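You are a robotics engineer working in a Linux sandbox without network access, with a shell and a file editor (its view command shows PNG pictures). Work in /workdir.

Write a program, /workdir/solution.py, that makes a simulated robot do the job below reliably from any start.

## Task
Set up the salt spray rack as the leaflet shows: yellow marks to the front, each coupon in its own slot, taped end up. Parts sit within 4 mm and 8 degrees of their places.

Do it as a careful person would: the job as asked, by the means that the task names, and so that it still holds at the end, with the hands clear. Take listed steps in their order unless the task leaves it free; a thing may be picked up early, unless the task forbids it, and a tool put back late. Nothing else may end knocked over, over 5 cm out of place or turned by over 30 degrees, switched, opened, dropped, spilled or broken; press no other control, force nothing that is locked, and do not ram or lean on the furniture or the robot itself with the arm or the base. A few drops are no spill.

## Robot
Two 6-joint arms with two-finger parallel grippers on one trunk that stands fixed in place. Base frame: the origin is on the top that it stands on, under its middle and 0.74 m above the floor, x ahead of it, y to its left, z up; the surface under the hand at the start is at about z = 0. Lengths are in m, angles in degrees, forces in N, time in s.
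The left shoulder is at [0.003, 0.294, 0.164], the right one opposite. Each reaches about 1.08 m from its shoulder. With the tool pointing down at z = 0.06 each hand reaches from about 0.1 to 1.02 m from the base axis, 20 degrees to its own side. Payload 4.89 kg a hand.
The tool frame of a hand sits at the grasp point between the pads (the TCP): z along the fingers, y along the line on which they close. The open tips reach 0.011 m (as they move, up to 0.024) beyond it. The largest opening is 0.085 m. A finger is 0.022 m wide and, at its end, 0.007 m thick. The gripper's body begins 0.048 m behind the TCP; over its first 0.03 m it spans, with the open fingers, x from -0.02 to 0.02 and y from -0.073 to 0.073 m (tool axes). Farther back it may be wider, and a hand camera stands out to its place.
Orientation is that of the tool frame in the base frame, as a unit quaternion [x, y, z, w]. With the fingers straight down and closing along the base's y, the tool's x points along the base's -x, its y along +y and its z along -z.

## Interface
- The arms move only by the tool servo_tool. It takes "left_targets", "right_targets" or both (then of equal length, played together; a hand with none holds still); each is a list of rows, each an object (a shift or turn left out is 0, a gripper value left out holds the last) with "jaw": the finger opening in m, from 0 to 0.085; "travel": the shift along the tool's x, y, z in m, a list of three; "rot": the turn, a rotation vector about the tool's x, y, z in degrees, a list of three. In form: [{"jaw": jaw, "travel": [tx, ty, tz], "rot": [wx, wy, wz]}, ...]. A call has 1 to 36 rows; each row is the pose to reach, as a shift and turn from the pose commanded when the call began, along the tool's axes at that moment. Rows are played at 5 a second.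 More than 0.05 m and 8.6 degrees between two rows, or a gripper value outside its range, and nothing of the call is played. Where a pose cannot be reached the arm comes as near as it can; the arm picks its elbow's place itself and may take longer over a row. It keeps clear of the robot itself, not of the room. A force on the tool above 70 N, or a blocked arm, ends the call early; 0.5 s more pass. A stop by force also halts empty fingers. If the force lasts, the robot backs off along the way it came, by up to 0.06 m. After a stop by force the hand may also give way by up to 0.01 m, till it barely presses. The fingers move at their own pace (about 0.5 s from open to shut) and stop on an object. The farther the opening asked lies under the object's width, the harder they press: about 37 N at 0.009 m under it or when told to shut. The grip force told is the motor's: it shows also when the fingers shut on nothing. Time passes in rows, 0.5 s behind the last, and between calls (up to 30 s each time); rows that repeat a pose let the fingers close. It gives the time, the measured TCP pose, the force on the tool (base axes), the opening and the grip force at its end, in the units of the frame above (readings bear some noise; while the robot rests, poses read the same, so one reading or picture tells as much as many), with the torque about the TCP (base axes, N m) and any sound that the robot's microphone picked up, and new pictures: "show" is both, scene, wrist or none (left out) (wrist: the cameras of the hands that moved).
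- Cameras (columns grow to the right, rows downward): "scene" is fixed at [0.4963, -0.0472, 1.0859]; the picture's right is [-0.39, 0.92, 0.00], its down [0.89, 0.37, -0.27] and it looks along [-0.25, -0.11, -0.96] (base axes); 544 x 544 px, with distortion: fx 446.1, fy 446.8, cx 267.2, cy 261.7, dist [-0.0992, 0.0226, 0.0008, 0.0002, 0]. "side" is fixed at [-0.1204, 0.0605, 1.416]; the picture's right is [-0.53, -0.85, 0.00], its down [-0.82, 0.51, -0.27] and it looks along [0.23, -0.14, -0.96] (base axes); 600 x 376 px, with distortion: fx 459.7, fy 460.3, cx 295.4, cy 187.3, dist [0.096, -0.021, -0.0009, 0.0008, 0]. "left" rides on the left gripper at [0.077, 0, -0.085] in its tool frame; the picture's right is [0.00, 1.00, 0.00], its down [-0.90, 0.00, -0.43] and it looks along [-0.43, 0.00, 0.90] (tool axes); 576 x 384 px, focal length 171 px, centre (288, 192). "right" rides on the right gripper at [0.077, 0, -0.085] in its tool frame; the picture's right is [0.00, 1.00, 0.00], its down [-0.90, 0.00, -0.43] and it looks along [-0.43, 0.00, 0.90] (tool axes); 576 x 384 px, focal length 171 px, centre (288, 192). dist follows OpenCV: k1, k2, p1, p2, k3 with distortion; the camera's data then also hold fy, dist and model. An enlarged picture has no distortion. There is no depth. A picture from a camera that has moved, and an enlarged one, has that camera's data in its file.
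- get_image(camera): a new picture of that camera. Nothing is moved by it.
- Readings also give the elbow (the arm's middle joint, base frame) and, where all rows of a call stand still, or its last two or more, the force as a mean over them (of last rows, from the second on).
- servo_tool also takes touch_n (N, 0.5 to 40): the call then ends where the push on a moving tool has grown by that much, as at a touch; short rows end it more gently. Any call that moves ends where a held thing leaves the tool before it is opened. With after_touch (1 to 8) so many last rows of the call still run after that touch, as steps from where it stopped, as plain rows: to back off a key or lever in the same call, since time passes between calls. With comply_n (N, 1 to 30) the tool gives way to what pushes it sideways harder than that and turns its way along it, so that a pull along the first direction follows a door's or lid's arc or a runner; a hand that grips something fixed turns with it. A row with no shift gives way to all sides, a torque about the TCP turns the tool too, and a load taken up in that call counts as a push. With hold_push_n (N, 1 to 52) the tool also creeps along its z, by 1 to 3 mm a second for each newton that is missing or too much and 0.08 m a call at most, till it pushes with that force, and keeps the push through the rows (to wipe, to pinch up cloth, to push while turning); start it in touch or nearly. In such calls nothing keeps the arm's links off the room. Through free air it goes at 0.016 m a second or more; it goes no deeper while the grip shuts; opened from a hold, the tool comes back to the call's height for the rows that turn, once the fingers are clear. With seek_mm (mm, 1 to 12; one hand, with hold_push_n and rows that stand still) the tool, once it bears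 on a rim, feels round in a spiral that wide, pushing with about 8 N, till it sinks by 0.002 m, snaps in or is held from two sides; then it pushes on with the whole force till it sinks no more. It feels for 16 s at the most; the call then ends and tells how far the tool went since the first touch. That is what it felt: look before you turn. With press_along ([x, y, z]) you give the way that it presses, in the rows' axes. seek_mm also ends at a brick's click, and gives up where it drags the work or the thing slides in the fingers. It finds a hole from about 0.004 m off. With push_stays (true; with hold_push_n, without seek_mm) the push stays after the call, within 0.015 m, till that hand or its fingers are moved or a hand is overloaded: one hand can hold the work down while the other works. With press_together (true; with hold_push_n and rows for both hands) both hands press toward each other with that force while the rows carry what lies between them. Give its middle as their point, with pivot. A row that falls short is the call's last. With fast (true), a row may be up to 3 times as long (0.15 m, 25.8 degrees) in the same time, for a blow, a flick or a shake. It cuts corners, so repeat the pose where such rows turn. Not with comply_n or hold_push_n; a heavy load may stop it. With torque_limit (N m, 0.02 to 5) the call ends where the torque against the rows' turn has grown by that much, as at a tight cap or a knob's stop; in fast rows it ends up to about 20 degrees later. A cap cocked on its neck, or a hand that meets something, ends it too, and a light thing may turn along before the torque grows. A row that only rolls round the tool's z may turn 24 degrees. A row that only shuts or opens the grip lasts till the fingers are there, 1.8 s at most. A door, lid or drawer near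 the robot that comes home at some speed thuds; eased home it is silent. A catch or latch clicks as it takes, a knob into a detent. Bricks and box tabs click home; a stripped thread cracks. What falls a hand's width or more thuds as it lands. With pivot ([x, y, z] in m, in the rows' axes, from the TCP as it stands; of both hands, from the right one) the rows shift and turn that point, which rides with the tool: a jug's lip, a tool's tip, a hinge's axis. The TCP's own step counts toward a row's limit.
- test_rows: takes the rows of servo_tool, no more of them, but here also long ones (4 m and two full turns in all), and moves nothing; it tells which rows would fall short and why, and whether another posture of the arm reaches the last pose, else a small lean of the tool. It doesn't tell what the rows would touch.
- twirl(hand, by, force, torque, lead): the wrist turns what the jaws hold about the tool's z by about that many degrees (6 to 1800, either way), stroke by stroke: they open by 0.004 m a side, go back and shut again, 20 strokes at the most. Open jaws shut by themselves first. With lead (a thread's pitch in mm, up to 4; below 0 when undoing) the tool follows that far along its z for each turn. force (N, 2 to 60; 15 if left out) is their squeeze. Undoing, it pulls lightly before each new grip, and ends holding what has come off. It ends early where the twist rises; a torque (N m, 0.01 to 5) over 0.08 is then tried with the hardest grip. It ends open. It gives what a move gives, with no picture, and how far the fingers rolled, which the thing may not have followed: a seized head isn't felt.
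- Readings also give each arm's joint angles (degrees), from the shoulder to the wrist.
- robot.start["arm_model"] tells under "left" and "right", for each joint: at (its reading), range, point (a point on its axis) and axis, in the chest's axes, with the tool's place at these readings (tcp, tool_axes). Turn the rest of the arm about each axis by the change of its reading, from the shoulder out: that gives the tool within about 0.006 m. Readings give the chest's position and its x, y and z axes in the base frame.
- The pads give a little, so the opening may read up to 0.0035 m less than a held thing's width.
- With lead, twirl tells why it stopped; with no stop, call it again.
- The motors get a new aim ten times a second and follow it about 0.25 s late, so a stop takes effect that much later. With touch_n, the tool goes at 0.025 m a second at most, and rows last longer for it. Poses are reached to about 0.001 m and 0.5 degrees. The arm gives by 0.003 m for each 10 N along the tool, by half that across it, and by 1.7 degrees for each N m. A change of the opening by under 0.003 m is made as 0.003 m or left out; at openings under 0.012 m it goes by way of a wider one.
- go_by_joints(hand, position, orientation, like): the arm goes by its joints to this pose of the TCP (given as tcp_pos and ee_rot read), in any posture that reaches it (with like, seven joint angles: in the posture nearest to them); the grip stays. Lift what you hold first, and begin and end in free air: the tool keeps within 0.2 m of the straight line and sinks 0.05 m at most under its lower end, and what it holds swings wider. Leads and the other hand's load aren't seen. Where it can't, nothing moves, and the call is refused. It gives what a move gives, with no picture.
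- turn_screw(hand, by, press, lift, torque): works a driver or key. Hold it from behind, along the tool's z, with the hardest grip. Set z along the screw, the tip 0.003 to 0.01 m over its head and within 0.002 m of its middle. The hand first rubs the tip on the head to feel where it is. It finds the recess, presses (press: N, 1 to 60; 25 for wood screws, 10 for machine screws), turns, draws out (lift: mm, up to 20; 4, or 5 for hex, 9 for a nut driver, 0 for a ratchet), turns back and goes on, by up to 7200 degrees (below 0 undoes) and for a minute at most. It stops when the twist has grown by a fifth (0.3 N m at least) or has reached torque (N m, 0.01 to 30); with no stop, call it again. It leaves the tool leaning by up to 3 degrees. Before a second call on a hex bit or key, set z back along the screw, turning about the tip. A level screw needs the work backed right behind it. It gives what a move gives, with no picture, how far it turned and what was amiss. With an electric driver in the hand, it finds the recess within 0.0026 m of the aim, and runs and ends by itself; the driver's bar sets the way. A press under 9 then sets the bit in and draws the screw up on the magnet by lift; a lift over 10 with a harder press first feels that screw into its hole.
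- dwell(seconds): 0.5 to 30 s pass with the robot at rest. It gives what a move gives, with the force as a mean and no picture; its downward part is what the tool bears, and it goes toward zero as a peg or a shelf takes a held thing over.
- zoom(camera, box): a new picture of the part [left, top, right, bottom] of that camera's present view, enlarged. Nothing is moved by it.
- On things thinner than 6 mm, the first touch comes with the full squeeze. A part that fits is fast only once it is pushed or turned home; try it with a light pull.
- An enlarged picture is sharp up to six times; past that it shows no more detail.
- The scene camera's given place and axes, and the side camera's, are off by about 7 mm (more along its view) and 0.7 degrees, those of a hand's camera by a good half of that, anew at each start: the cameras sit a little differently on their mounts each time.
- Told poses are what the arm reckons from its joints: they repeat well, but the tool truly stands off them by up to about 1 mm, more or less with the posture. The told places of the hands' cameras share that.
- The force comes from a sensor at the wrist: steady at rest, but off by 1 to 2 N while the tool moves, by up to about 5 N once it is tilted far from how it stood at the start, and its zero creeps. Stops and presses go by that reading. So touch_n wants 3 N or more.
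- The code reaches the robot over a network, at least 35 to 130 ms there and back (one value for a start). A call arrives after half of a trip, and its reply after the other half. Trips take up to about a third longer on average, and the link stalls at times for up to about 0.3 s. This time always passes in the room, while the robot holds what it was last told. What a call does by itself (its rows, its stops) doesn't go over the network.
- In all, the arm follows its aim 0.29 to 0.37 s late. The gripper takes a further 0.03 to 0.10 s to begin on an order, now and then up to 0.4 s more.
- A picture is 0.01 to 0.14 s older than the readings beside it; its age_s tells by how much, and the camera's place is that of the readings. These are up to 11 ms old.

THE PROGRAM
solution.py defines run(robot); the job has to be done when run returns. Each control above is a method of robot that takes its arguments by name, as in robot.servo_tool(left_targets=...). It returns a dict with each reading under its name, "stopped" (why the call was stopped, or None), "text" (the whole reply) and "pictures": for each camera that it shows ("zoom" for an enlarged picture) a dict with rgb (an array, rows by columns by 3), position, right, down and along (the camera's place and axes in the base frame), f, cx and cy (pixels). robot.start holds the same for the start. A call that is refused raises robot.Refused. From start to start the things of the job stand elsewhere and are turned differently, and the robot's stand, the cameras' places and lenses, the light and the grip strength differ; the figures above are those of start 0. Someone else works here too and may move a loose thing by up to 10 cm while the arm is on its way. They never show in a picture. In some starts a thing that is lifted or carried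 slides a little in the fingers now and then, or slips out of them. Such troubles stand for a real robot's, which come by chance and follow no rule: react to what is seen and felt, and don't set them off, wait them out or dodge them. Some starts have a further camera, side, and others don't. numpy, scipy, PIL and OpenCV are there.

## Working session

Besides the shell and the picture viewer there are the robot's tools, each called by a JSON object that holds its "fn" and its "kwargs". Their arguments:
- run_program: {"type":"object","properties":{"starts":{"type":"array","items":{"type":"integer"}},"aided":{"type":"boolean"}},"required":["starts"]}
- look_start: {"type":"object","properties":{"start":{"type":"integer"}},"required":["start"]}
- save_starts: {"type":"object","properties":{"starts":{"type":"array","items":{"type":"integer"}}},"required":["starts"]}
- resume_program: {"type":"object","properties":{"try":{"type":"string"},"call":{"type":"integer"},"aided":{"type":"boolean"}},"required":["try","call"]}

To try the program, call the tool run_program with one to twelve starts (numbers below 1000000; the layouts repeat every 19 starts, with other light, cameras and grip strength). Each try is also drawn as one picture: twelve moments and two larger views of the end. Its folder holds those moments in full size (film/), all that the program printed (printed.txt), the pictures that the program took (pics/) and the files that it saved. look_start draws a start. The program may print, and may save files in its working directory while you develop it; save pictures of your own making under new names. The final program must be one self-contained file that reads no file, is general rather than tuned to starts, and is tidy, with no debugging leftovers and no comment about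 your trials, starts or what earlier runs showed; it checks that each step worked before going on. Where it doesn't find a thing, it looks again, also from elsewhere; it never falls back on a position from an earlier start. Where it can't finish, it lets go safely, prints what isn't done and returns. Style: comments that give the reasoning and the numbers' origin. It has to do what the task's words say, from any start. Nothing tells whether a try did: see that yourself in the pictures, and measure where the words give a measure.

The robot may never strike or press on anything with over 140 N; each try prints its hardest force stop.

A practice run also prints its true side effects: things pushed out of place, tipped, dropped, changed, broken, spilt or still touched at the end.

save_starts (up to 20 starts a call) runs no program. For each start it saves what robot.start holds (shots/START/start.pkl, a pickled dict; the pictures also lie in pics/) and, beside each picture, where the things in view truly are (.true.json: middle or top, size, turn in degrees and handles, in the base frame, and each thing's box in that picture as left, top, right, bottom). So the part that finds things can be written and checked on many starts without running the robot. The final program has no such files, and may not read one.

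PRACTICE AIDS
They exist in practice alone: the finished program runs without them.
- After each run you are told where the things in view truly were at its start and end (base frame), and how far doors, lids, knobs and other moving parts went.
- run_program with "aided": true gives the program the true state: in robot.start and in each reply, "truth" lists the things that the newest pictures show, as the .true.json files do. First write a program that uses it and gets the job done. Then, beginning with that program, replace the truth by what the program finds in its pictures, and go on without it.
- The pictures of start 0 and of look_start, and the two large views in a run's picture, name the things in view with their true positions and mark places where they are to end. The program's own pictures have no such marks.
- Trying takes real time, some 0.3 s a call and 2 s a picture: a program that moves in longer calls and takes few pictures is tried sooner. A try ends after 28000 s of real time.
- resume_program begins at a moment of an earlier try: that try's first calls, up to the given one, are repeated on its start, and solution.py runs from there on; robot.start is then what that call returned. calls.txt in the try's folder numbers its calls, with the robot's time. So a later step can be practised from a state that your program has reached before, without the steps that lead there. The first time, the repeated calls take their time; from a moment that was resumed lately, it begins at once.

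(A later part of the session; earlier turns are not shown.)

```bash
cd /workdir; cat src/10_geom.py src/20_kin.py src/30_solids.py
```

```text
from collections import Counter, namedtuple
from contextlib import suppress
from functools import cached_property

import cv2
import numpy as np
from scipy.optimize import linear_sum_assignment
from scipy.spatial.transform import Rotation

# ------------------------------------------------------------------ poses
# A pose is a 4 x 4 matrix; lengths are in m, angles in degrees.


def pose(p=(0, 0, 0), R=None):
    T = np.eye(4)
    T[:3, 3] = p
    if R is not None:
        T[:3, :3] = R
    return T


def shift(x=0.0, y=0.0, z=0.0):
    return pose((x, y, z))


def turn(axis, angle):
    return pose(R=Rotation.from_euler(axis, angle, degrees=True).as_matrix())


def flat(x, y, yaw, z=0.0):
    """The pose of something that stands upright."""
    return shift(x, y, z) @ turn("z", yaw)


def small(v):
    """The pose for a shift v[:3] and a rotation vector v[3:] (radians)."""
    return pose(v[:3], cv2.Rodrigues(np.asarray(v[3:6], float))[0])


def inv(T):
    return pose(-T[:3, :3].T @ T[:3, 3], T[:3, :3].T)


def apply(T, P):
    return np.asarray(P, float) @ T[:3, :3].T + T[:3, 3]


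def rotvec(T):
    return Rotation.from_matrix(T[:3, :3]).as_rotvec(degrees=True)


def yaw_of(T):
    return np.degrees(np.arctan2(T[1, 0], T[0, 0]))


def norm(v):
    return np.linalg.norm(v, axis=-1)


def unit(v):
    v = np.asarray(v, float)
    return v / np.maximum(norm(v), 1e-12)[..., None]


def angle(a, b):
    return np.degrees(np.arccos(np.clip(unit(a) @ unit(b), -1, 1)))


def gap(A, B):
    """How far apart two poses are: (m, degrees)."""
    return norm(A[:3, 3] - B[:3, 3]), norm(rotvec(inv(A) @ B))


def between(A, B, t):
    R = Rotation.from_rotvec(t * rotvec(inv(A) @ B), degrees=True).as_matrix()
    return pose(A[:3, 3] + t * (B[:3, 3] - A[:3, 3]), A[:3, :3] @ R)


def frame(p, z, x):
    """The pose at p with this z axis and the x axis as near to x as can be."""
    z = unit(z)
    x = unit(np.asarray(x, float) - z * (z @ np.asarray(x, float)))
    return pose(p, np.column_stack([x, np.cross(z, x), z]))


DOWN = turn("y", 180)  # the tool's fingers straight down


# ------------------------------------------------------------------ the arms
# Link lengths are those of robot.start["arm_model"] with its joints turned to
# zero. The left arm is the mirror image of the right one. q holds the six
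# moving joints (the third of the seven readings is always 0).
HANDS = ("left", "right")
MIRROR = {"left": np.array([1.0, -1.0, 1.0]), "right": np.ones(3)}
ARM_FOOT = np.array([0.06, -0.42, 0.164])
UPPER, FORE, ASIDE, WRIST, TOOL = 0.425, 0.392, 0.134, 0.100, 0.242
# The joints' ranges less a few degrees; the fifth also keeps off its two
# singular postures (0 and 180) and the elbow off the stretched one.
Q_LOW = np.array([-160.0, -90.0, 14.0, -60.0, 15.0, -171.0])
Q_HIGH = np.array([160.0, 105.0, 161.0, 265.0, 165.0, 171.0])
UP = np.array([0.0, 0.0, 1.0])


def other(hand):
    return "left" if hand == "right" else "right"


def skeleton(hand, Q):
    """For rows of joint angles: the tool poses and the links' axes as capsules."""
    q1, q2, q3, q4, q5, q6 = np.radians(np.atleast_2d(Q)).T[:, :, None]
    u = np.cos(q1) * [1, 0, 0] + np.sin(q1) * [0, 1, 0]
    a = np.cross(UP, u)
    elbow = ARM_FOOT + UPPER * (np.sin(q2) * u + np.cos(q2) * UP)
    wrist = elbow + FORE * (np.sin(q2 + q3) * u + np.cos(q2 + q3) * UP)
    pitch = q2 + q3 - q4
    link = np.cos(pitch) * u - np.sin(pitch) * UP
    z = np.cos(q5) * a + np.sin(q5) * np.cross(a, link)
    x = -np.cos(q6) * link - np.sin(q6) * np.cross(z, link)
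    hub = wrist + ASIDE * a + WRIST * link
    ends = np.stack([
        ARM_FOOT - 0.10 * UP + 0 * a, ARM_FOOT + 0.02 * UP + 0 * a,  # foot
        ARM_FOOT + 0 * a, ARM_FOOT + 0.155 * a,                      # shoulder
        ARM_FOOT + 0.138 * a, elbow + 0.138 * a,                     # upper arm
        elbow + 0.155 * a, elbow + 0.02 * a,                         # elbow
        elbow + 0.007 * a, wrist + 0.007 * a,                        # forearm
        wrist - 0.02 * a, wrist + ASIDE * a,                         # wrist 1
        wrist + ASIDE * a - 0.03 * link, hub,                        # wrist 2
        hub - 0.03 * z, hub + 0.10 * z], 1)                          # wrist 3
    m = MIRROR[hand]
    T = np.zeros((len(u), 4, 4))
    T[:, :3, 0], T[:, :3, 2], T[:, :3, 3], T[:, 3, 3] = x * m, z * m, (hub + TOOL * z) * m, 1
    T[:, :3, 1] = np.cross(T[:, :3, 2], T[:, :3, 0])
    return T, (ends * m).reshape(len(u), -1, 2, 3)


LINK_RADII = np.array([0.070, 0.064, 0.054, 0.062, 0.043, 0.044, 0.044, 0.042])


def solve_arm(hand, T):
    """Joint angles (elbow up, as at the start) for tool poses; NaN where there are none."""
    T = np.reshape(T, (-1, 4, 4))
    m = MIRROR[hand]
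    x, z = T[:, :3, 0] * m, T[:, :3, 2] * m
    hub = T[:, :3, 3] * m - TOOL * z - ARM_FOOT
    with np.errstate(invalid="ignore", divide="ignore"):
        q1 = np.arctan2(hub[:, 1], hub[:, 0]) - np.arcsin(ASIDE / np.hypot(hub[:, 0], hub[:, 1]))
        u = np.stack([np.cos(q1), np.sin(q1), 0 * q1], 1)
        a = np.cross(UP, u)
        q5 = np.arccos(np.clip(np.sum(z * a, 1), -1, 1))
        link = unit(np.cross(z, a))
        pitch = np.arctan2(-link[:, 2], np.sum(link * u, 1))
        wrist = hub - WRIST * link
        r, h = np.sum(wrist * u, 1), wrist[:, 2]
        q3 = np.arccos((r * r + h * h - UPPER ** 2 - FORE ** 2) / (2 * UPPER * FORE))
        q2 = np.arctan2(r, h) - np.arctan2(FORE * np.sin(q3), UPPER + FORE * np.cos(q3))
        q6 = np.arctan2(-np.sum(x * np.cross(z, link), 1), -np.sum(x * link, 1))
    Q = np.degrees(np.stack([np.arctan2(u[:, 1], u[:, 0]), q2, q3, q2 + q3 - pitch, q5, q6], 1))
    Q[~np.all((Q >= Q_LOW) & (Q <= Q_HIGH), 1)] = np.nan
    return Q


# ------------------------------------------------------------------ solids
class Solid:
    """A box or an upright cylinder about the pose T, grown all round by `skin`."""

    def __init__(self, T, half, skin=0.0, round_=False):
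        self.T, self.half, self.skin, self.round = T, np.asarray(half, float), skin, round_
        self.reach = np.abs(T[:3, :3]) @ self.half + skin

    def moved(self, T, skin=0.0):
        return Solid(T @ self.T, self.half, self.skin + skin, self.round)

    def distance(self, P):
        d = np.abs((P - self.T[:3, 3]) @ self.T[:3, :3])
        if self.round:
            d = np.stack([np.hypot(d[..., 0], d[..., 1]), d[..., 2]], -1) - self.half[1:]
        else:
            d = d - self.half
        return norm(np.maximum(d, 0)) + np.minimum(d.max(-1), 0) - self.skin

    def blocks(self, eye, P):
        """Which of the sight lines from `eye` to the points P pass through the solid."""
        a = (eye - self.T[:3, 3]) @ self.T[:3, :3]
        d = (P - eye) @ self.T[:3, :3] + 1e-12
        h = self.half + self.skin
        t = (np.stack([-h, h])[:, None] - a) / d
        near, far = t.min(0), t.max(0)
        if self.round:
            A, B = np.sum(d[:, :2] ** 2, 1), d[:, :2] @ a[:2]
            root = B * B - A * (a[:2] @ a[:2] - h[0] ** 2)
            s = np.sqrt(np.maximum(root, 0))
            near[:, 0], far[:, 0] = (-B - s) / A, np.where(root > 0, (-B + s) / A, -1)
        return np.maximum(near.max(1), 0) < np.minimum(far.min(1), 1)


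def box(x0, x1, y0, y1, z0, z1, skin=0.0):
    return Solid(shift((x0 + x1) / 2, (y0 + y1) / 2, (z0 + z1) / 2),
                 ((x1 - x0) / 2, (y1 - y0) / 2, (z1 - z0) / 2), skin)


def drum(r, z0, z1, x=0.0, y=0.0):
    return Solid(shift(x, y, (z0 + z1) / 2), (r, r, (z1 - z0) / 2), round_=True)


def rod(a, b, r):
    a, b = np.asarray(a, float), np.asarray(b, float)
    T = frame((a + b) / 2, b - a + 1e-9, (0.6, 0.7, 0.123))
    return Solid(T, (0, 0, norm(b - a) / 2), r, round_=True)


FAR = 0.05  # clearances are not told apart beyond this


def clearance(solids, P, r):
    """The least gap between the solids and spheres (P: n x m x 3, radii r), for each of the n."""
    r = np.broadcast_to(r, P.shape[:2])
    least = np.full(P.shape[:2], FAR)
    low, high = (P - r[..., None]).min(0) - FAR, (P + r[..., None]).max(0) + FAR
    for s in solids:
        m = np.all((s.T[:3, 3] + s.reach > low) & (s.T[:3, 3] - s.reach < high), 1)
        if m.any():
            least[:, m] = np.minimum(least[:, m], s.distance(P[:, m]) - r[:, m])
    return least.min(1)


# ------------------------------------------------------------------ the robot's body
# The camera mast between the arms (foot, plate, pole, head), measured in pictures.
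MAST = [drum(0.048, 0, 0.08), box(-0.118, 0.078, -0.028, 0.028, 0.07, 0.112),
        rod((-0.005, 0, 0.10), (-0.155, 0, 0.75), 0.024), box(-0.19, -0.05, -0.10, 0.10, 0.75, 0.97)]
FOOT = {hand: drum(0.078, 0, 0.10, *(ARM_FOOT * MIRROR[hand])[:2]) for hand in HANDS}
OPEN = 0.085


def tip_reach(jaw):
    """How far the tips stand beyond the TCP: they swing on links 57.5 mm long."""
    return np.sqrt(0.0575 ** 2 - (0.037 - (OPEN - jaw) / 2) ** 2) - 0.033


def hand_spheres(jaw):
    """The gripper as spheres (x, y, z, r in the tool frame); the first PADS are the fingers."""
    w, t = jaw / 2, tip_reach(jaw)
    knuckle = np.array([w + 0.024, t - 0.052])
    corner = np.array([np.interp(jaw, [0, 0.032, OPEN], v)
                       for v in ([0.052, 0.058, 0.062], [-0.062, -0.070, -0.084])])
    side = [(x, w + 0.0036, t - 0.0036, 0.0036) for x in (-0.0078, 0, 0.0078)]
    side += [(x, w + 0.0068, t - z, 0.0068) for x in (-0.005, 0.005)
             for z in (0.012, 0.019, 0.026, 0.033)]
    pads = [(x, s * y, z, r) for s in (-1, 1) for x, y, z, r in side]
    side = [(x, w + y, t - z, 0.008) for x in (-0.0065, 0.0065)
            for y, z in ((0.008, 0.043), (0.016, 0.051), (0.024, 0.051))]
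    side += [(0, *(knuckle + k * (corner - knuckle)), 0.015) for k in (0.3, 0.65, 1)]
    side += [(x, 0.013 + k * (w - 0.006), -0.078 + k * (t + 0.032), 0.008)
             for x in (-0.012, 0.012) for k in (0.5, 0.75)]
    side += [(0, 0.015, -0.068, 0.022), (0, 0.028, -0.088, 0.022),   # palm
             (-0.041, 0.008, -0.094, 0.019), (-0.041, 0.008, -0.110, 0.019)]  # box at its back
    rest = [(x, s * y, z, r) for s in (-1, 1) for x, y, z, r in side]
    rest += [(0, 0, -0.128, 0.044), (0.052, 0, -0.114, 0.012), (0.081, 0, -0.098, 0.024)]  # camera
    return np.array(pads + rest)


PADS = 22
# The links that move, as spheres strung along their capsules.
_STRUNG = [(i, t) for i, n in enumerate((0, 5, 12, 5, 14, 6, 5, 5)) for t in np.linspace(0, 1, n)]
LINK_OF, ALONG = np.array([i for i, _ in _STRUNG]), np.array([t for _, t in _STRUNG])
SHOULDER = LINK_OF + ALONG <= 2
# Felt with a held part, the ends of upper arm and forearm stand out this much more than they seem to.
BULGES = {(2, 0): 0.033, (2, 1): 0.036, (4, 0): 0.032, (4, 1): 0.016}
BULGE = np.array([BULGES.get(sphere, 0) for sphere in _STRUNG])


def link_spheres(links):
    a, b = links[:, LINK_OF, 0], links[:, LINK_OF, 1]
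    return a + ALONG[:, None] * (b - a), LINK_RADII[LINK_OF]


def carried(T, spheres):
    return spheres[:, :3] @ T[:, :3, :3].transpose(0, 2, 1) + T[:, None, :3, 3], spheres[:, 3]


def to_links(links, which, P, r):
    """The least gap between spheres and some links of the same arm, posture by posture."""
    least = np.full(len(P), FAR)
    for i in which:
        a, d = links[:, i, :1], links[:, i, 1:] - links[:, i, :1]
        t = np.clip(np.sum((P - a) * d, -1) / np.sum(d * d, -1), 0, 1)
        least = np.minimum(least, (norm(P - a - t[..., None] * d) - r).min(1) - LINK_RADII[i])
    return least


def arm_solids(hand, q, spheres, skin=0.0):
    """An arm with its gripper, as an obstacle for the other arm or for a camera."""
    T, links = skeleton(hand, q)
    solids = [rod(a, b, r + skin) for (a, b), r in zip(links[0], LINK_RADII)]
    return solids + [Solid(T[0] @ shift(*s[:3]), (0, 0, 0), s[3] + skin, True) for s in spheres]
```

```bash
cd /workdir; cat src/33_paints.py src/35_looks.py src/40_parts.py
```

```text
# ------------------------------------------------------------------ colours
# A colour is log(red / green), log(blue / green) and log(brightness) after white balance.
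# Each paint is a few clusters (middle, spread) measured in pictures: its own colour,
# and that of faces which mirror the blue table or have their light from it.
PAINTS = {
    "table": [((-0.76, 0.34, 4.7), (0.11, 0.045, 0.3)), ((-0.53, 0.29, 4.95), (0.07, 0.035, 0.2))],
    "grey": [((-0.07, 0.03, 4.6), (0.045, 0.04, 0.35))],
    "white": [((-0.04, -0.02, 5.0), (0.045, 0.04, 0.25)), ((-0.2, 0.11, 4.6), (0.06, 0.05, 0.25))],
    "shade": [((-0.05, -0.03, 4.2), (0.045, 0.04, 0.45)), ((-0.18, 0.07, 4.1), (0.05, 0.04, 0.3))],
    "beige": [((0.03, -0.17, 4.5), (0.045, 0.05, 0.38))],
    "tape": [((-0.01, -0.15, 4.9), (0.045, 0.045, 0.25)), ((-0.07, -0.08, 4.65), (0.05, 0.045, 0.2)),
             ((-0.17, -0.02, 4.3), (0.06, 0.05, 0.17))],
    "yellow": [((0.12, -0.8, 4.75), (0.06, 0.2, 0.22)), ((-0.07, -0.6, 4.3), (0.06, 0.15, 0.2))],
    "orange": [((0.63, -0.83, 3.95), (0.1, 0.18, 0.36)), ((0.35, -0.3, 4.3), (0.09, 0.12, 0.3))],
    "cap": [((0.73, -0.18, 4.0), (0.14, 0.09, 0.36))],
    "clear": [((-0.42, 0.24, 4.83), (0.08, 0.045, 0.2)), ((-0.2, 0.11, 4.83), (0.08, 0.05, 0.25))],
    "red": [((0.7, -0.1, 3.95), (0.15, 0.12, 0.3))],
    "purple": [((0.16, 0.6, 4.1), (0.08, 0.13, 0.3))],
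    "black": [((-0.27, 0.19, 3.6), (0.1, 0.07, 0.2)), ((-0.04, -0.04, 3.6), (0.06, 0.08, 0.2)),
              ((-0.65, 0.32, 3.4), (0.1, 0.06, 0.17))],
    "nickel": [((-0.3, 0.19, 4.5), (0.1, 0.06, 0.2)), ((-0.02, -0.07, 4.6), (0.05, 0.06, 0.25)),
               ((-0.62, 0.32, 4.45), (0.07, 0.03, 0.07))],
    "brass": [((0.21, -0.95, 4.15), (0.06, 0.2, 0.3)), ((-0.1, -0.54, 4.05), (0.09, 0.08, 0.22)),
              ((-0.42, -0.6, 4.1), (0.08, 0.06, 0.2))],
    "green": [((-0.66, -0.23, 3.95), (0.17, 0.09, 0.3))],
}
FINISHES = ("red", "purple", "black", "nickel", "brass", "green")
PAINTS["finish"] = [cluster for paint in FINISHES for cluster in PAINTS[paint]]
PAINT_NAMES = list(PAINTS)


def colour(rgb):
    v = np.log(rgb + 10.0)
    return np.stack([v[..., 0] - v[..., 1], v[..., 2] - v[..., 1], v.mean(-1)], -1)


def likeness_table():
    """For each paint, how well each of 64^3 colours goes with it (1 to 0; a half at 3 spreads)."""
    c = colour(np.stack(np.meshgrid(*[np.arange(64) * 4 + 2.0] * 3, indexing="ij"), -1).reshape(-1, 3))
    off = [np.min([norm((c - mean) / spread) for mean, spread in paint], 0) for paint in PAINTS.values()]
    return (1 / (1 + (np.array(off) / 3) ** 6)).astype(np.float32)


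LIKENESS = likeness_table()


# ------------------------------------------------------------------ how things look
class Block:
    """A painted convex piece of a thing: a box, or a cone about z with radii `foot` and `top`.

    A block without height is a mark on the one under it."""

    def __init__(self, solid, paint, foot=None):
        self.solid, self.paint = solid, paint
        x, y, z = solid.half
        if solid.round:
            a = np.radians(np.arange(0, 360, 6))
            top = x * np.column_stack([np.cos(a), np.sin(a)])
            low = top * (1 if foot is None else foot / x)
            self.solid = Solid(solid.T, (low[0, 0], low[0, 0], z), round_=True)
        else:
            low = top = np.array([(x, y), (-x, y), (-x, -y), (x, -y)])
        self.low, self.top = (apply(solid.T, np.insert(c, 2, h, 1)) for c, h in ((low, -z), (top, z)))
        self.axis, self.mark = solid.T[:3, 2], z == 0

    def edges(self):
        """Each edge's ends, the normals of its two faces, and whether it only shows in outline."""
        low, top = self.low, self.top
        low2, top2 = np.roll(low, -1, 0), np.roll(top, -1, 0)
        up = np.tile(self.axis, (len(top), 1))
        if self.mark:
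            return [(top, top2, up, 0 * up, False)]
        side = unit(np.cross(top2 - top, top - low))
        return [(top, top2, up, side, False), (low, low2, side, -up, False),
                (top, low, side, np.roll(side, 1, 0), self.solid.round)]

    def triangles(self):
        low, top = self.low, self.top
        low2, top2 = np.roll(low, -1, 0), np.roll(top, -1, 0)
        faces = [(top, top2, 0 * top + top.mean(0)), (low2, low, 0 * low + low.mean(0)),
                 (low, low2, top2), (low, top2, top)]
        return np.hstack(faces[:1] if self.mark else faces)


class Look:
    """Points on a thing's edges, `spacing` apart, and points spread over its faces."""

    def __init__(self, spacing, *blocks):
        self.blocks = blocks
        self.corners = np.vstack([(b.low, b.top)[i] for b in blocks for i in (0, 1)])
        self.centre = (self.corners.min(0) + self.corners.max(0)) / 2
        self.size = norm(self.corners - self.centre).max()
        rng = np.random.default_rng(0)
        rims, spots = [], []
        for i, block in enumerate(blocks):
            for A, B, N1, N2, smooth in block.edges():
                for j, (a, b, n1, n2) in enumerate(zip(A, B, N1, N2)):
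                    n = norm(b - a) / spacing
                    n = round(n) if n > 1 else int((j + 1) * n) - int(j * n)
                    rims += [(*(a + (k + 0.5) / n * (b - a)), *unit(b - a), *n1, *n2, smooth, i) for k in range(n)]
            a, b, c = block.triangles()
            N = np.cross(b - a, c - a) / 2
            area = norm(N).sum()
            # Small blocks get more than their share of points: they tell the most.
            n = int(70 * np.sqrt(area) / self.size) + 1
            t = np.searchsorted(np.cumsum(norm(N)), (np.arange(n) + 0.5) / n * area)
            P = np.einsum("nk,knx->nx", rng.dirichlet((1, 1, 1), n), [a[t], b[t], c[t]])
            bare = np.all([o.solid.distance(P) > (0.0015 if o.mark else -0.0002)
                           for o in blocks if o is not block] + [np.ones(n, bool)], 0)
            spots += [(*p, *normal, i) for p, normal in zip(P[bare], unit(N[t][bare]))]
        rims, spots = np.array(rims), rng.permutation(spots)
        paints = np.array([PAINT_NAMES.index(b.paint) for b in blocks])
        self.rim, self.tangent, self.normal1, self.normal2 = np.split(rims[:, :12], 4, 1)
        self.smooth, self.rim_paint = rims[:, 12] > 0, paints[rims[:, 13].astype(int)]
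        self.spot, self.spot_normal = spots[:, :3], spots[:, 3:6]
        self.spot_paint = paints[spots[:, 6].astype(int)]
        self.solids = [b.solid.moved(np.eye(4), -0.0001) for b in blocks if not b.mark]

    def outline(self, eye):
        """The edge points that face the eye, and which of them are creases between two faces in view."""
        ray = eye - self.rim
        first, second = np.sum(self.normal1 * ray, 1) > 0, np.sum(self.normal2 * ray, 1) > 0
        crease = first & second
        i = np.flatnonzero((first | second) & ~(crease & self.smooth))
        # The edges run anticlockwise round their first face.
        outward = np.where(first[:, None], np.cross(self.tangent, self.normal1), np.cross(self.normal2, self.tangent))
        return i, outward[i], crease[i]


# ------------------------------------------------------------------ the things
# Sizes were measured in close pictures. Each thing's frame has its origin in the
# middle of its foot and z up; the front of base and comb (yellow mark) is -y.
PLAY = 0.01  # the jaws open this much wider than what they are to hold


class Grasp:
    """The tool's pose in a part's frame, for pads that reach `depth` past the origin of F.

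    The jaws close along F's y. `pitch` leans the hand about that line, away from
    F's z. To `skim` is to go on down until the fingertips touch what the part lies on."""

    def __init__(self, F, width, pitch, depth, cost=0.0, skim=False):
        self.T = F @ turn("y", pitch) @ DOWN @ shift(z=depth - tip_reach(width))
        self.width, self.cost, self.skim = width, cost + abs(pitch) / 30, skim

    def suits(self, solids):
        """Whether the open hand can come in without meeting the part itself."""
        path = np.array([self.T @ shift(z=-d) for d in (0, 0.01, 0.02, 0.04)])
        return clearance(solids, *carried(path, hand_spheres(min(self.width + PLAY, OPEN)))).min() > 0.002


def corner_grasp(F, width, pitch, cost=0.0, skim=False):
    """A grasp that puts the pads' lowest corner level with F's origin (they are 22 mm wide)."""
    p = np.radians(pitch)
    return Grasp(F @ shift(z=0.004 * np.cos(p) + 0.011 * abs(np.sin(p))), width, pitch, 0.004, cost, skim)


class Kind:
    """`spheres` are its shape while it is carried, `alike` the turns about z that leave
    it the same, `rests` the ways in which it can be put down, and `falls` others that it may fall into."""

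    def __init__(self, name, look, solids=None, spheres=(), grasps=(), alike=(0,), rests=(), falls=()):
        self.name, self.look, self.solids = name, look, solids or look.solids
        self.spheres, self.grasps = np.array(spheres), sorted(grasps, key=lambda g: g.cost)
        self.grasps = [grasp for grasp in self.grasps if grasp.suits(self.solids)]
        self.alike = np.array([turn("z", a) for a in alike])
        self.round = len(alike) > 2
        self.rests = [shift(z=-apply(T, look.corners)[:, 2].min()) @ T for T in rests]
        self.lies = [*rests, *falls]


class Thing:
    """T is where it was last seen; unless `known`, it may be somewhere else by now."""

    def __init__(self, kind):
        self.kind, self.name = kind, kind.name
        self.T, self.known = None, False

    @property
    def look(self):
        return self.kind.look

    def solids(self):
        return [s.moved(self.T) for s in self.kind.solids]

    def middle(self):
        return apply(self.T, self.look.centre)

    def points(self):
        return apply(self.T, self.look.spot[:40])


def painted(paint, *solids):
    return [Block(s, paint) for s in solids]


POCKET_X, SOCKET_X, PLATE_Z = 0.044, 0.125, 0.018
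_POCKETS = [box(x - 0.0335, x + 0.0335, -0.0545, 0.0545, 0.016, 0.025) for x in (-POCKET_X, POCKET_X)]
_SOCKETS = [drum(0.0215, 0.016, 0.034, x) for x in (-SOCKET_X, SOCKET_X)]
# The plate's edges are rounded, so its outline is a little smaller than the plate.
BASE = Kind("base", Look(0.008, *painted("grey", box(-0.1546, 0.1546, -0.0646, 0.0646, 0, 0.0172), *_POCKETS, *_SOCKETS),
                         *painted("grey", *[drum(0.0168, 0.0341, 0.0341, x) for x in (-SOCKET_X, SOCKET_X)]),
                         Block(box(-0.1505, 0.1505, -0.0634, -0.0576, 0.0183, 0.0183), "yellow")),
            [box(-0.155, 0.155, -0.065, 0.065, 0, PLATE_Z), *_POCKETS, *_SOCKETS])
HOLDERS, HOLDER_DEPTH = [shift(x, y, 0.004) for x in (-0.082, 0, 0.082) for y in (-0.034, 0.034)], 0.016
STAND = Kind("stand", Look(0.008, *painted("beige", box(-0.115, 0.115, -0.05, 0.05, 0, 0.004), *[
    box(-0.0312, 0.0312, -0.0073, 0.0073, -0.001, 0.0158).moved(T) for T in HOLDERS])))
REST = Kind("rest", Look(0.006, Block(box(-0.065, 0.065, -0.022, 0.022, 0, 0.034), "beige")))
# The leaflet leans back by 30 degrees over its foot plate and prop.
_SHEET = shift(0, -0.0965, 0.003) @ turn("x", -30)
LEAFLET = Kind("leaflet", Look(0.012, Block(box(-0.21, 0.21, 0, 0.002, 0, 0.3).moved(_SHEET), "white")),
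               [box(-0.21, 0.21, 0, 0.05, 0, 0.3, 0.001).moved(_SHEET),
                box(-0.21, 0.21, -0.097, 0.097, 0, 0.004, 0.001), box(-0.21, 0.21, 0.02, 0.097, 0, 0.2, 0.001)])

ALL_ROUND = range(-165, 181, 15)
ACROSS = [turn("z", 90), turn("z", -90)]
# A comb is held across its width, the pads 3.5 mm over the pocket's rim. The other grasps
# are for one that has tumbled, which is stood on its end and then taken anew.
COMB = Kind(
    "comb",
    Look(0.004, Block(box(-0.029, 0.029, -0.05, 0.05, 0, 0.026), "white"),
         Block(box(-0.02, 0.02, -0.048, -0.04, 0.0263, 0.0263), "yellow"),
         *painted("shade", *[box(-0.0256, 0.0256, y, y + 0.0073, 0.026, 0.026) for y in (-0.03, 0, 0.03)])),
    spheres=[(x, y, 0.013, 0.015) for x in (-0.017, 0.017) for y in (-0.038, -0.013, 0.013, 0.038)],
    grasps=[corner_grasp(shift(0, y, 0.0105) @ F, 0.058, pitch, abs(y) / 0.015)
            for y in (0, -0.015, 0.015, -0.03, 0.03) for F in ACROSS for pitch in range(-45, 46, 15)]
    + [Grasp(shift(0, y, 0.013) @ F, 0.058, pitch, 0.004, 3)
       for y in (-0.03, 0.03) for F in ACROSS for pitch in ALL_ROUND if abs(pitch) >= 45]
    + [Grasp(shift(0, y, 0.013) @ turn("x", a), 0.026, pitch, 0.01, 5)
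       for y in (-0.025, 0.025) for a in (-90, 90) for pitch in ALL_ROUND],
    rests=[turn("x", a) for a in (0, 90, -90)], falls=[turn("y", a) for a in (90, -90, 180)])

# A coupon is held by its edges, else by the tape, so that its test faces stay clean.
# One that lies flat is skimmed off by its edges or its ends.
_COUPON_GRASPS = (
    [Grasp(shift(z=0.059) @ ACROSS[0], 0.05, pitch, 0.014) for pitch in range(-80, 81, 10)]
    + [Grasp(shift(z=0.067) @ ACROSS[0], 0.05, pitch, 0.008, 1) for pitch in range(-80, 81, 10)]
    + [Grasp(shift(x, 0, 0.067), 0.0035, pitch, 0.008, 4 + abs(x) / 0.012)
       for x in (0, -0.014, 0.014) for pitch in range(-60, 61, 15)]
    + [corner_grasp(shift(0, -0.002, z) @ turn("x", 90) @ F, 0.05, pitch, cost, True)
       for z, cost in ((0.056, 4), (0.038, 5), (0.018, 7)) for F in ACROSS for pitch in range(-45, 46, 15)]
    + [corner_grasp(shift(x, -0.002, 0.0375) @ turn("x", 90) @ turn("z", a), 0.075, pitch, 8, True)
       for x in (0, -0.015, 0.015) for a in (0, 180) for pitch in (-30, 0, 30)])
COUPONS = [Kind(
    paint,
    Look(0.004, Block(box(-0.02485, 0.02485, -0.0015, 0.0015, 0, 0.067), paint),
         Block(box(-0.0251, 0.0251, -0.00176, 0.00176, 0.066, 0.0752), "tape")),
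    [box(-0.025, 0.025, -0.0015, 0.0015, 0, 0.075)],
    [(x, 0, z, 0.005) for x in (-0.021, -0.007, 0.007, 0.021) for z in (0.004, 0.02, 0.037, 0.054, 0.071)],
    _COUPON_GRASPS, (0, 180), [turn("x", 90)], [np.eye(4)]) for paint in FINISHES]
# The stand as it is first seen, with a coupon of some finish in each holder.
FULL_STAND = Kind("stand", Look(0.008, *STAND.look.blocks, *[
    Block(block.solid.moved(T), paint) for T in HOLDERS for block, paint in zip(COUPONS[0].look.blocks, ("finish", "tape"))]),
    [box(-0.115, 0.115, -0.05, 0.05, 0, 0.079, 0.005)])

# Leaning 20 to 55 degrees, the hand's camera would see a collector end on, which tells little.
COLLECTOR = Kind(
    "collector", Look(0.004, Block(drum(0.016, 0, 0.0674), "clear"), Block(drum(0.0156, 0.0673, 0.0744), "cap")),
    [drum(0.016, 0, 0.075)], [(0, 0, z, 0.018) for z in (0.014, 0.03, 0.046, 0.062)],
    [Grasp(shift(z=0.058), 0.032, pitch, 0.014, 20 < pitch < 55) for pitch in range(-45, 46, 15)]
    + [Grasp(shift(z=z), 0.032, pitch, 0.007, cost + (20 < pitch < 55))
       for z, cost in ((0.056, 1), (0.038, 2), (0.016, 3)) for pitch in ALL_ROUND],
    range(0, 360, 15), [np.eye(4), turn("x", 90)], [turn("x", 180)])

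# A funnel is held by the band under its rim, or by the spout if it lies mouth down.
# Lying on band and spout, its axis is 68 degrees from upright.
FUNNEL = Kind(
    "funnel",
    Look(0.004, Block(drum(0.028, 0.03, 0.06), "orange", foot=0.006),
         *painted("orange", drum(0.028, 0.06, 0.072), drum(0.009, 0.0265, 0.03), drum(0.005, 0, 0.029))),
    [drum(0.028, 0.057, 0.072), drum(0.023, 0.049, 0.057), drum(0.017, 0.04, 0.049),
     drum(0.011, 0.027, 0.04), drum(0.005, 0, 0.03)],
    [(0, 0, 0.005, 0.006), (0, 0, 0.022, 0.01), (0, 0, 0.058, 0.031)],
    [Grasp(shift(z=0.066), 0.056, pitch, 0.012) for pitch in ALL_ROUND]
    + [Grasp(shift(z=0.012), 0.01, pitch, 0.003, 4) for pitch in ALL_ROUND if abs(pitch) >= 60],
    range(0, 360, 15), [turn("x", 68)], [np.eye(4), turn("x", 180)])
```

```bash
cd /workdir; cat src/50_arms.py src/55_plan.py
```

```text
# ------------------------------------------------------------------ moving the arms
class Trouble(Exception):
    """A step did not go as planned; the caller looks again and tries anew."""


class Arms:
    """The robot's latest readings, and poses turned into rows of servo_tool."""

    def __init__(self, robot):
        self.robot, self.state = robot, dict(robot.start)

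    def call(self, name, **arguments):
        try:
            reply = getattr(self.robot, name)(**arguments)
        except self.robot.Refused as refusal:
            raise Trouble(f"a call was refused ({refusal})") from None
        self.state.update(reply)
        return reply

    def tool(self, hand):
        R = Rotation.from_quat(self.state[hand + "_ee_rot"]).as_matrix()
        return pose(self.state[hand + "_tcp_pos"], R)

    def joints(self, hand):
        return np.delete(np.array(self.state[hand + "_joint angles"], float), 2)

    def jaw(self, hand):
        return float(np.clip(self.state[hand + "_gripper_width"], 0, OPEN))

    def follow(self, hand, poses, step, rest=0, touch=None):
        """Plays a path of closely spaced poses; tells whether it ended early at a touch of so many N.

        Rows are picked from it as far apart as `step` (m) and the turn that goes
        with it (8 degrees for 45 mm) allow; `rest` rows let the arm come to rest."""
        poses = np.asarray(poses)
        while len(poses):
            D = inv(self.tool(hand)) @ poses
            moves = np.hstack([D[:, :3, 3], Rotation.from_matrix(D[:, :3, :3]).as_rotvec(degrees=True)])
            picked, last = [], np.zeros(6)
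            for i, move in enumerate(moves):
                ahead = moves[min(i + 1, len(moves) - 1)] - last
                if i == len(moves) - 1 or max(norm(ahead[:3]), norm(ahead[3:]) * 0.045 / 8) > step:
                    picked.append(i)
                    last = move
                    if len(picked) == 36 - rest or norm(move[3:]) > 150:
                        break
            aim, poses = poses[picked[-1]], poses[picked[-1] + 1:]
            picked += picked[-1:] * (0 if len(poses) else rest)
            rows = [{"travel": moves[i, :3].tolist(), "rot": moves[i, 3:].tolist()} for i in picked]
            options = {"touch_n": touch} if touch else {}
            stopped = self.call("servo_tool", **{hand + "_targets": rows}, **options)["stopped"]
            if stopped and "as was asked" in stopped:
                return True
            if stopped or gap(self.tool(hand), aim)[0] > 0.012:
                raise Trouble(stopped or f"the {hand} arm fell short")
        return False

    def line(self, hand, T, step=0.03, rest=0, touch=None):
        now = self.tool(hand)
        far, turned = gap(now, T)
        n = int(4 * max(far, turned * 0.045 / 8) / step) + 1
        return self.follow(hand, [between(now, T, (i + 1) / n) for i in range(n)], step, rest, touch)

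    def settle(self, hand, T):
        """Goes straight to T and takes out what the move left over."""
        for _ in range(3):
            far, turned = gap(self.tool(hand), T)
            if far > 0.0004 or turned > 0.2:
                self.line(hand, T, 0.012, rest=2)

    def set_jaw(self, hand, jaw):
        self.call("servo_tool", **{hand + "_targets": [{"jaw": float(np.clip(jaw, 0, OPEN))}] * 2})


# ------------------------------------------------------------------ room to move
# Gaps that the robot's own guard keeps, over and above the model of its body:
# to the same arm, to the other arm and to the mast.
GUARD_SELF, GUARD_OTHER, GUARD_MAST = 0.025, 0.033, 0.008
# The room wanted on the way: of hand and of arm to things, and of both beyond the guard.
MARGINS = (0.02, 0.012, 0.004)
# How far the farthest part of the arm moves for a degree of each joint, in m.
SWEEP = np.radians([0.8, 0.8, 0.6, 0.3, 0.27, 0.12])


def stretch(postures, step=0.012):
    """Closely spaced postures on the straight joint moves through those given."""
    legs = [np.linspace(a, b, int(norm((b - a) * SWEEP) / step) + 2)[1:] for a, b in zip(postures, postures[1:])]
    return np.vstack([postures[0], *legs])


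def swing(hand, q, solids):
    """The range in which the first joint can turn from the posture q.

    The shoulder goes round 77 mm over the table: just over a collector that stands there, but not over coupons."""
    Q = q + np.arange(-340, 341)[:, None] * np.eye(6)[0]
    L, r = link_spheres(skeleton(hand, Q)[1])
    room = clearance(solids, L[:, SHOULDER], (r + BULGE)[SHOULDER])
    barred = np.flatnonzero(room < min(room[340] - 1e-5, 0.0005))
    return Q[barred[barred < 340].max(initial=0), 0] + 1, Q[barred[barred > 340].min(initial=680), 0] - 1


class Space:
    """Where one arm may be, with a given jaw opening and load.

    Walls stand on the `table`'s far and side edges; `load` are spheres in the tool frame;
    `neighbour` is the posture of the other arm, or None if that is still to be chosen."""

    def __init__(self, hand, jaw, solids, table, swing=(-180, 180), neighbour=None, load=None):
        self.hand, self.solids, self.table, self.swing, self.load = hand, solids, table, swing, load
        self.spheres = hand_spheres(jaw)
        idle = other(hand)
        foot = ARM_FOOT * MIRROR[idle]
        body = [FOOT[idle], drum(0.07, 0.06, 0.23, *foot[:2])]
        if neighbour is not None:
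            T = skeleton(idle, neighbour)[0][0]
            body += arm_solids(idle, neighbour, [])
            body += [box(-0.02, 0.02, -0.08, 0.08, -0.1, 0.024).moved(T),
                     box(-0.06, 0.105, -0.035, 0.035, -0.15, -0.074).moved(T)]
        self.body = ([s.moved(np.eye(4), GUARD_OTHER) for s in body]
                     + [s.moved(np.eye(4), GUARD_MAST) for s in MAST])

    def swung(self, Q):
        """The postures, with the first joint turned no farther than it can be."""
        Q = np.array(Q, float)
        Q[..., 0] = np.clip(Q[..., 0], self.swing[0] + 0.5, self.swing[1] - 0.5)
        return Q

    def draw(self, rng, count):
        """Random postures in which the tool points roughly down."""
        Q = rng.uniform([-130, -50, 30, -40, 55, -165], [140, 60, 150, 40, 125, 165], (count, 6))
        Q[:, 3] += Q[:, 1] + Q[:, 2]
        return self.swung(Q)

    def to_things(self, P, r):
        _, far, right, left = self.table
        booth = np.min([P[..., 2], far - P[..., 0], left - P[..., 1], P[..., 1] - right], 0) - r
        return np.minimum(clearance(self.solids, P, r), booth.min(1))

    def gaps(self, Q):
        """For each posture the three kinds of room in MARGINS, and the height of forearm and hand."""
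        T, links = skeleton(self.hand, Q)
        H, hand_r = carried(T, self.spheres)
        L, link_r = link_spheres(links)
        wrist = LINK_OF >= 5
        body = np.min([clearance(self.body, H, hand_r), clearance(self.body, L, link_r),
                       to_links(links, (0, 1, 2, 4), H, hand_r) - GUARD_SELF,
                       to_links(links, (0, 1, 2), L[:, wrist], link_r[wrist]) - GUARD_SELF], 0)
        # A wrist that came over the first joint's axis would make the arm whip round.
        ahead = np.cross(links[:, 1, 1] - links[:, 1, 0], links[:, 6, 1] - links[:, 1, 0])[:, 2] / 0.155
        body = np.minimum(body, -MIRROR[self.hand][1] * ahead - 0.07)
        height = np.minimum((H[..., 2] - hand_r).min(1), (L[..., 2] - link_r)[:, LINK_OF >= 4].min(1))
        # The model is the rougher the farther from the pads: 2 mm more for the hand, 6 for the arm.
        hand = self.to_things(H, hand_r + 0.002 * (np.arange(len(hand_r)) >= PADS))
        if self.load is not None:
            C, load_r = carried(T, self.load)
            hand = np.minimum(hand, self.to_things(C, load_r))
            body = np.min([body, clearance(self.body, C, load_r) + GUARD_MAST,
                           to_links(links, (0, 1, 2, 4), C, load_r) - 0.01], 0)
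        arm = self.to_things(L[:, ~SHOULDER], (link_r + np.maximum(BULGE, 0.006))[~SHOULDER])
        q1 = np.atleast_2d(Q)[:, 0]
        return np.stack([hand, np.where((q1 < self.swing[0]) | (q1 > self.swing[1]), -FAR, arm), body, height], 1)

    def roomy(self, Q, floor):
        """Which of the postures (NaN for none) have the full margins and lie above `floor`."""
        ok = ~np.isnan(Q[:, 0])
        if ok.any():
            ok[ok] = np.all(self.gaps(Q[ok]) >= (*MARGINS, floor), 1)
        return ok

    def room(self, paths):
        """The least room along each of some short paths of tool poses (n x m x 4 x 4)."""
        paths = np.asarray(paths)
        Q = solve_arm(self.hand, paths).reshape(len(paths), -1, 6)
        with np.errstate(invalid="ignore"):
            ok = np.all(np.abs(np.diff(Q, axis=1, prepend=Q[:, :1])) < 60, (1, 2))
        least = np.full(len(paths), -1.0)
        if ok.any():
            least[ok] = (self.gaps(Q[ok].reshape(-1, 6))[:, :3] + (0, 0, 0.004)).reshape(ok.sum(), -1).min(1)
        return least

    def free(self, Q, ends, floor, slope=0.25):
        """Whether the postures have their margins, or less only near one of the `ends` that has less itself."""
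        away = norm((Q[:, None] - ends) * SWEEP)[..., None]
        wanted = np.minimum((self.gaps(ends) - 0.002 + slope * away).min(1), (*MARGINS, floor))
        return np.all(self.gaps(Q) >= wanted)

    def rise(self, q, floor):
        """Postures in which the hand stands ever higher over where it is, as far as it can rise."""
        postures, T = [q], skeleton(self.hand, q)[0][0]
        for higher in solve_arm(self.hand, [shift(z=z) @ T for z in (0.02, 0.04, 0.07, 0.11, 0.16, 0.22, 0.3)]):
            if not np.all(np.abs(higher - postures[-1]) < 60):
                break
            if not self.free(stretch([postures[-1], higher]), postures[-1][None], floor, 0):
                break
            postures.append(higher)
        return postures

    def route(self, start, goal, floor, detours):
        """Legs (lists of postures) from start to goal: up as little as will do, across, down. Or None."""
        if self.gaps(goal)[0, :3].min() < -0.004:
            return None
        up, down = self.rise(start, floor), self.rise(goal, floor)
        for i, j in sorted(np.ndindex(len(up), len(down)), key=lambda ij: sum(ij) + max(ij)):
            across = np.array([up[i], down[j]])
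            if self.free(stretch(across), across, floor):
                return [leg for leg in (up[:i + 1], across, down[j::-1]) if len(leg) > 1]
        up, down = up[:5], down[:5]
        across = detours and self.search(np.array([up[-1], down[-1]]), floor)
        return across and [leg for leg in (up, *zip(across, across[1:]), down[::-1]) if len(leg) > 1]

    def search(self, ends, floor):
        """Grows a tree of free moves from each end until the two meet (RRT-Connect)."""
        rng = np.random.default_rng(0)
        trees = [[[q]] for q in ends]

        def nearest(tree, q):
            return tree[np.argmin(norm((np.array([branch[-1] for branch in tree]) - q) * SWEEP))]

        def free(a, b):
            return self.free(stretch([a, b], 0.02), ends, floor, 0.1)

        for i, q in enumerate(self.draw(rng, 600)):
            grown, met = trees[i % 2], trees[1 - i % 2]
            branch = nearest(grown, q)
            q = branch[-1] + (q - branch[-1]) * min(1, rng.uniform(0.05, 0.4) / norm((q - branch[-1]) * SWEEP))
            if free(branch[-1], q):
                grown.append(branch + [q])
                if free(q, nearest(met, q)[-1]):
                    path = (grown[-1] + nearest(met, q)[::-1])[::-1 if i % 2 else 1]
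                    short = [0]
                    while short[-1] < len(path) - 1:
                        k = short[-1]
                        short.append(next(j for j in range(len(path) - 1, k, -1) if j == k + 1 or free(path[k], path[j])))
                    return [path[k] for k in short]
        return None
```

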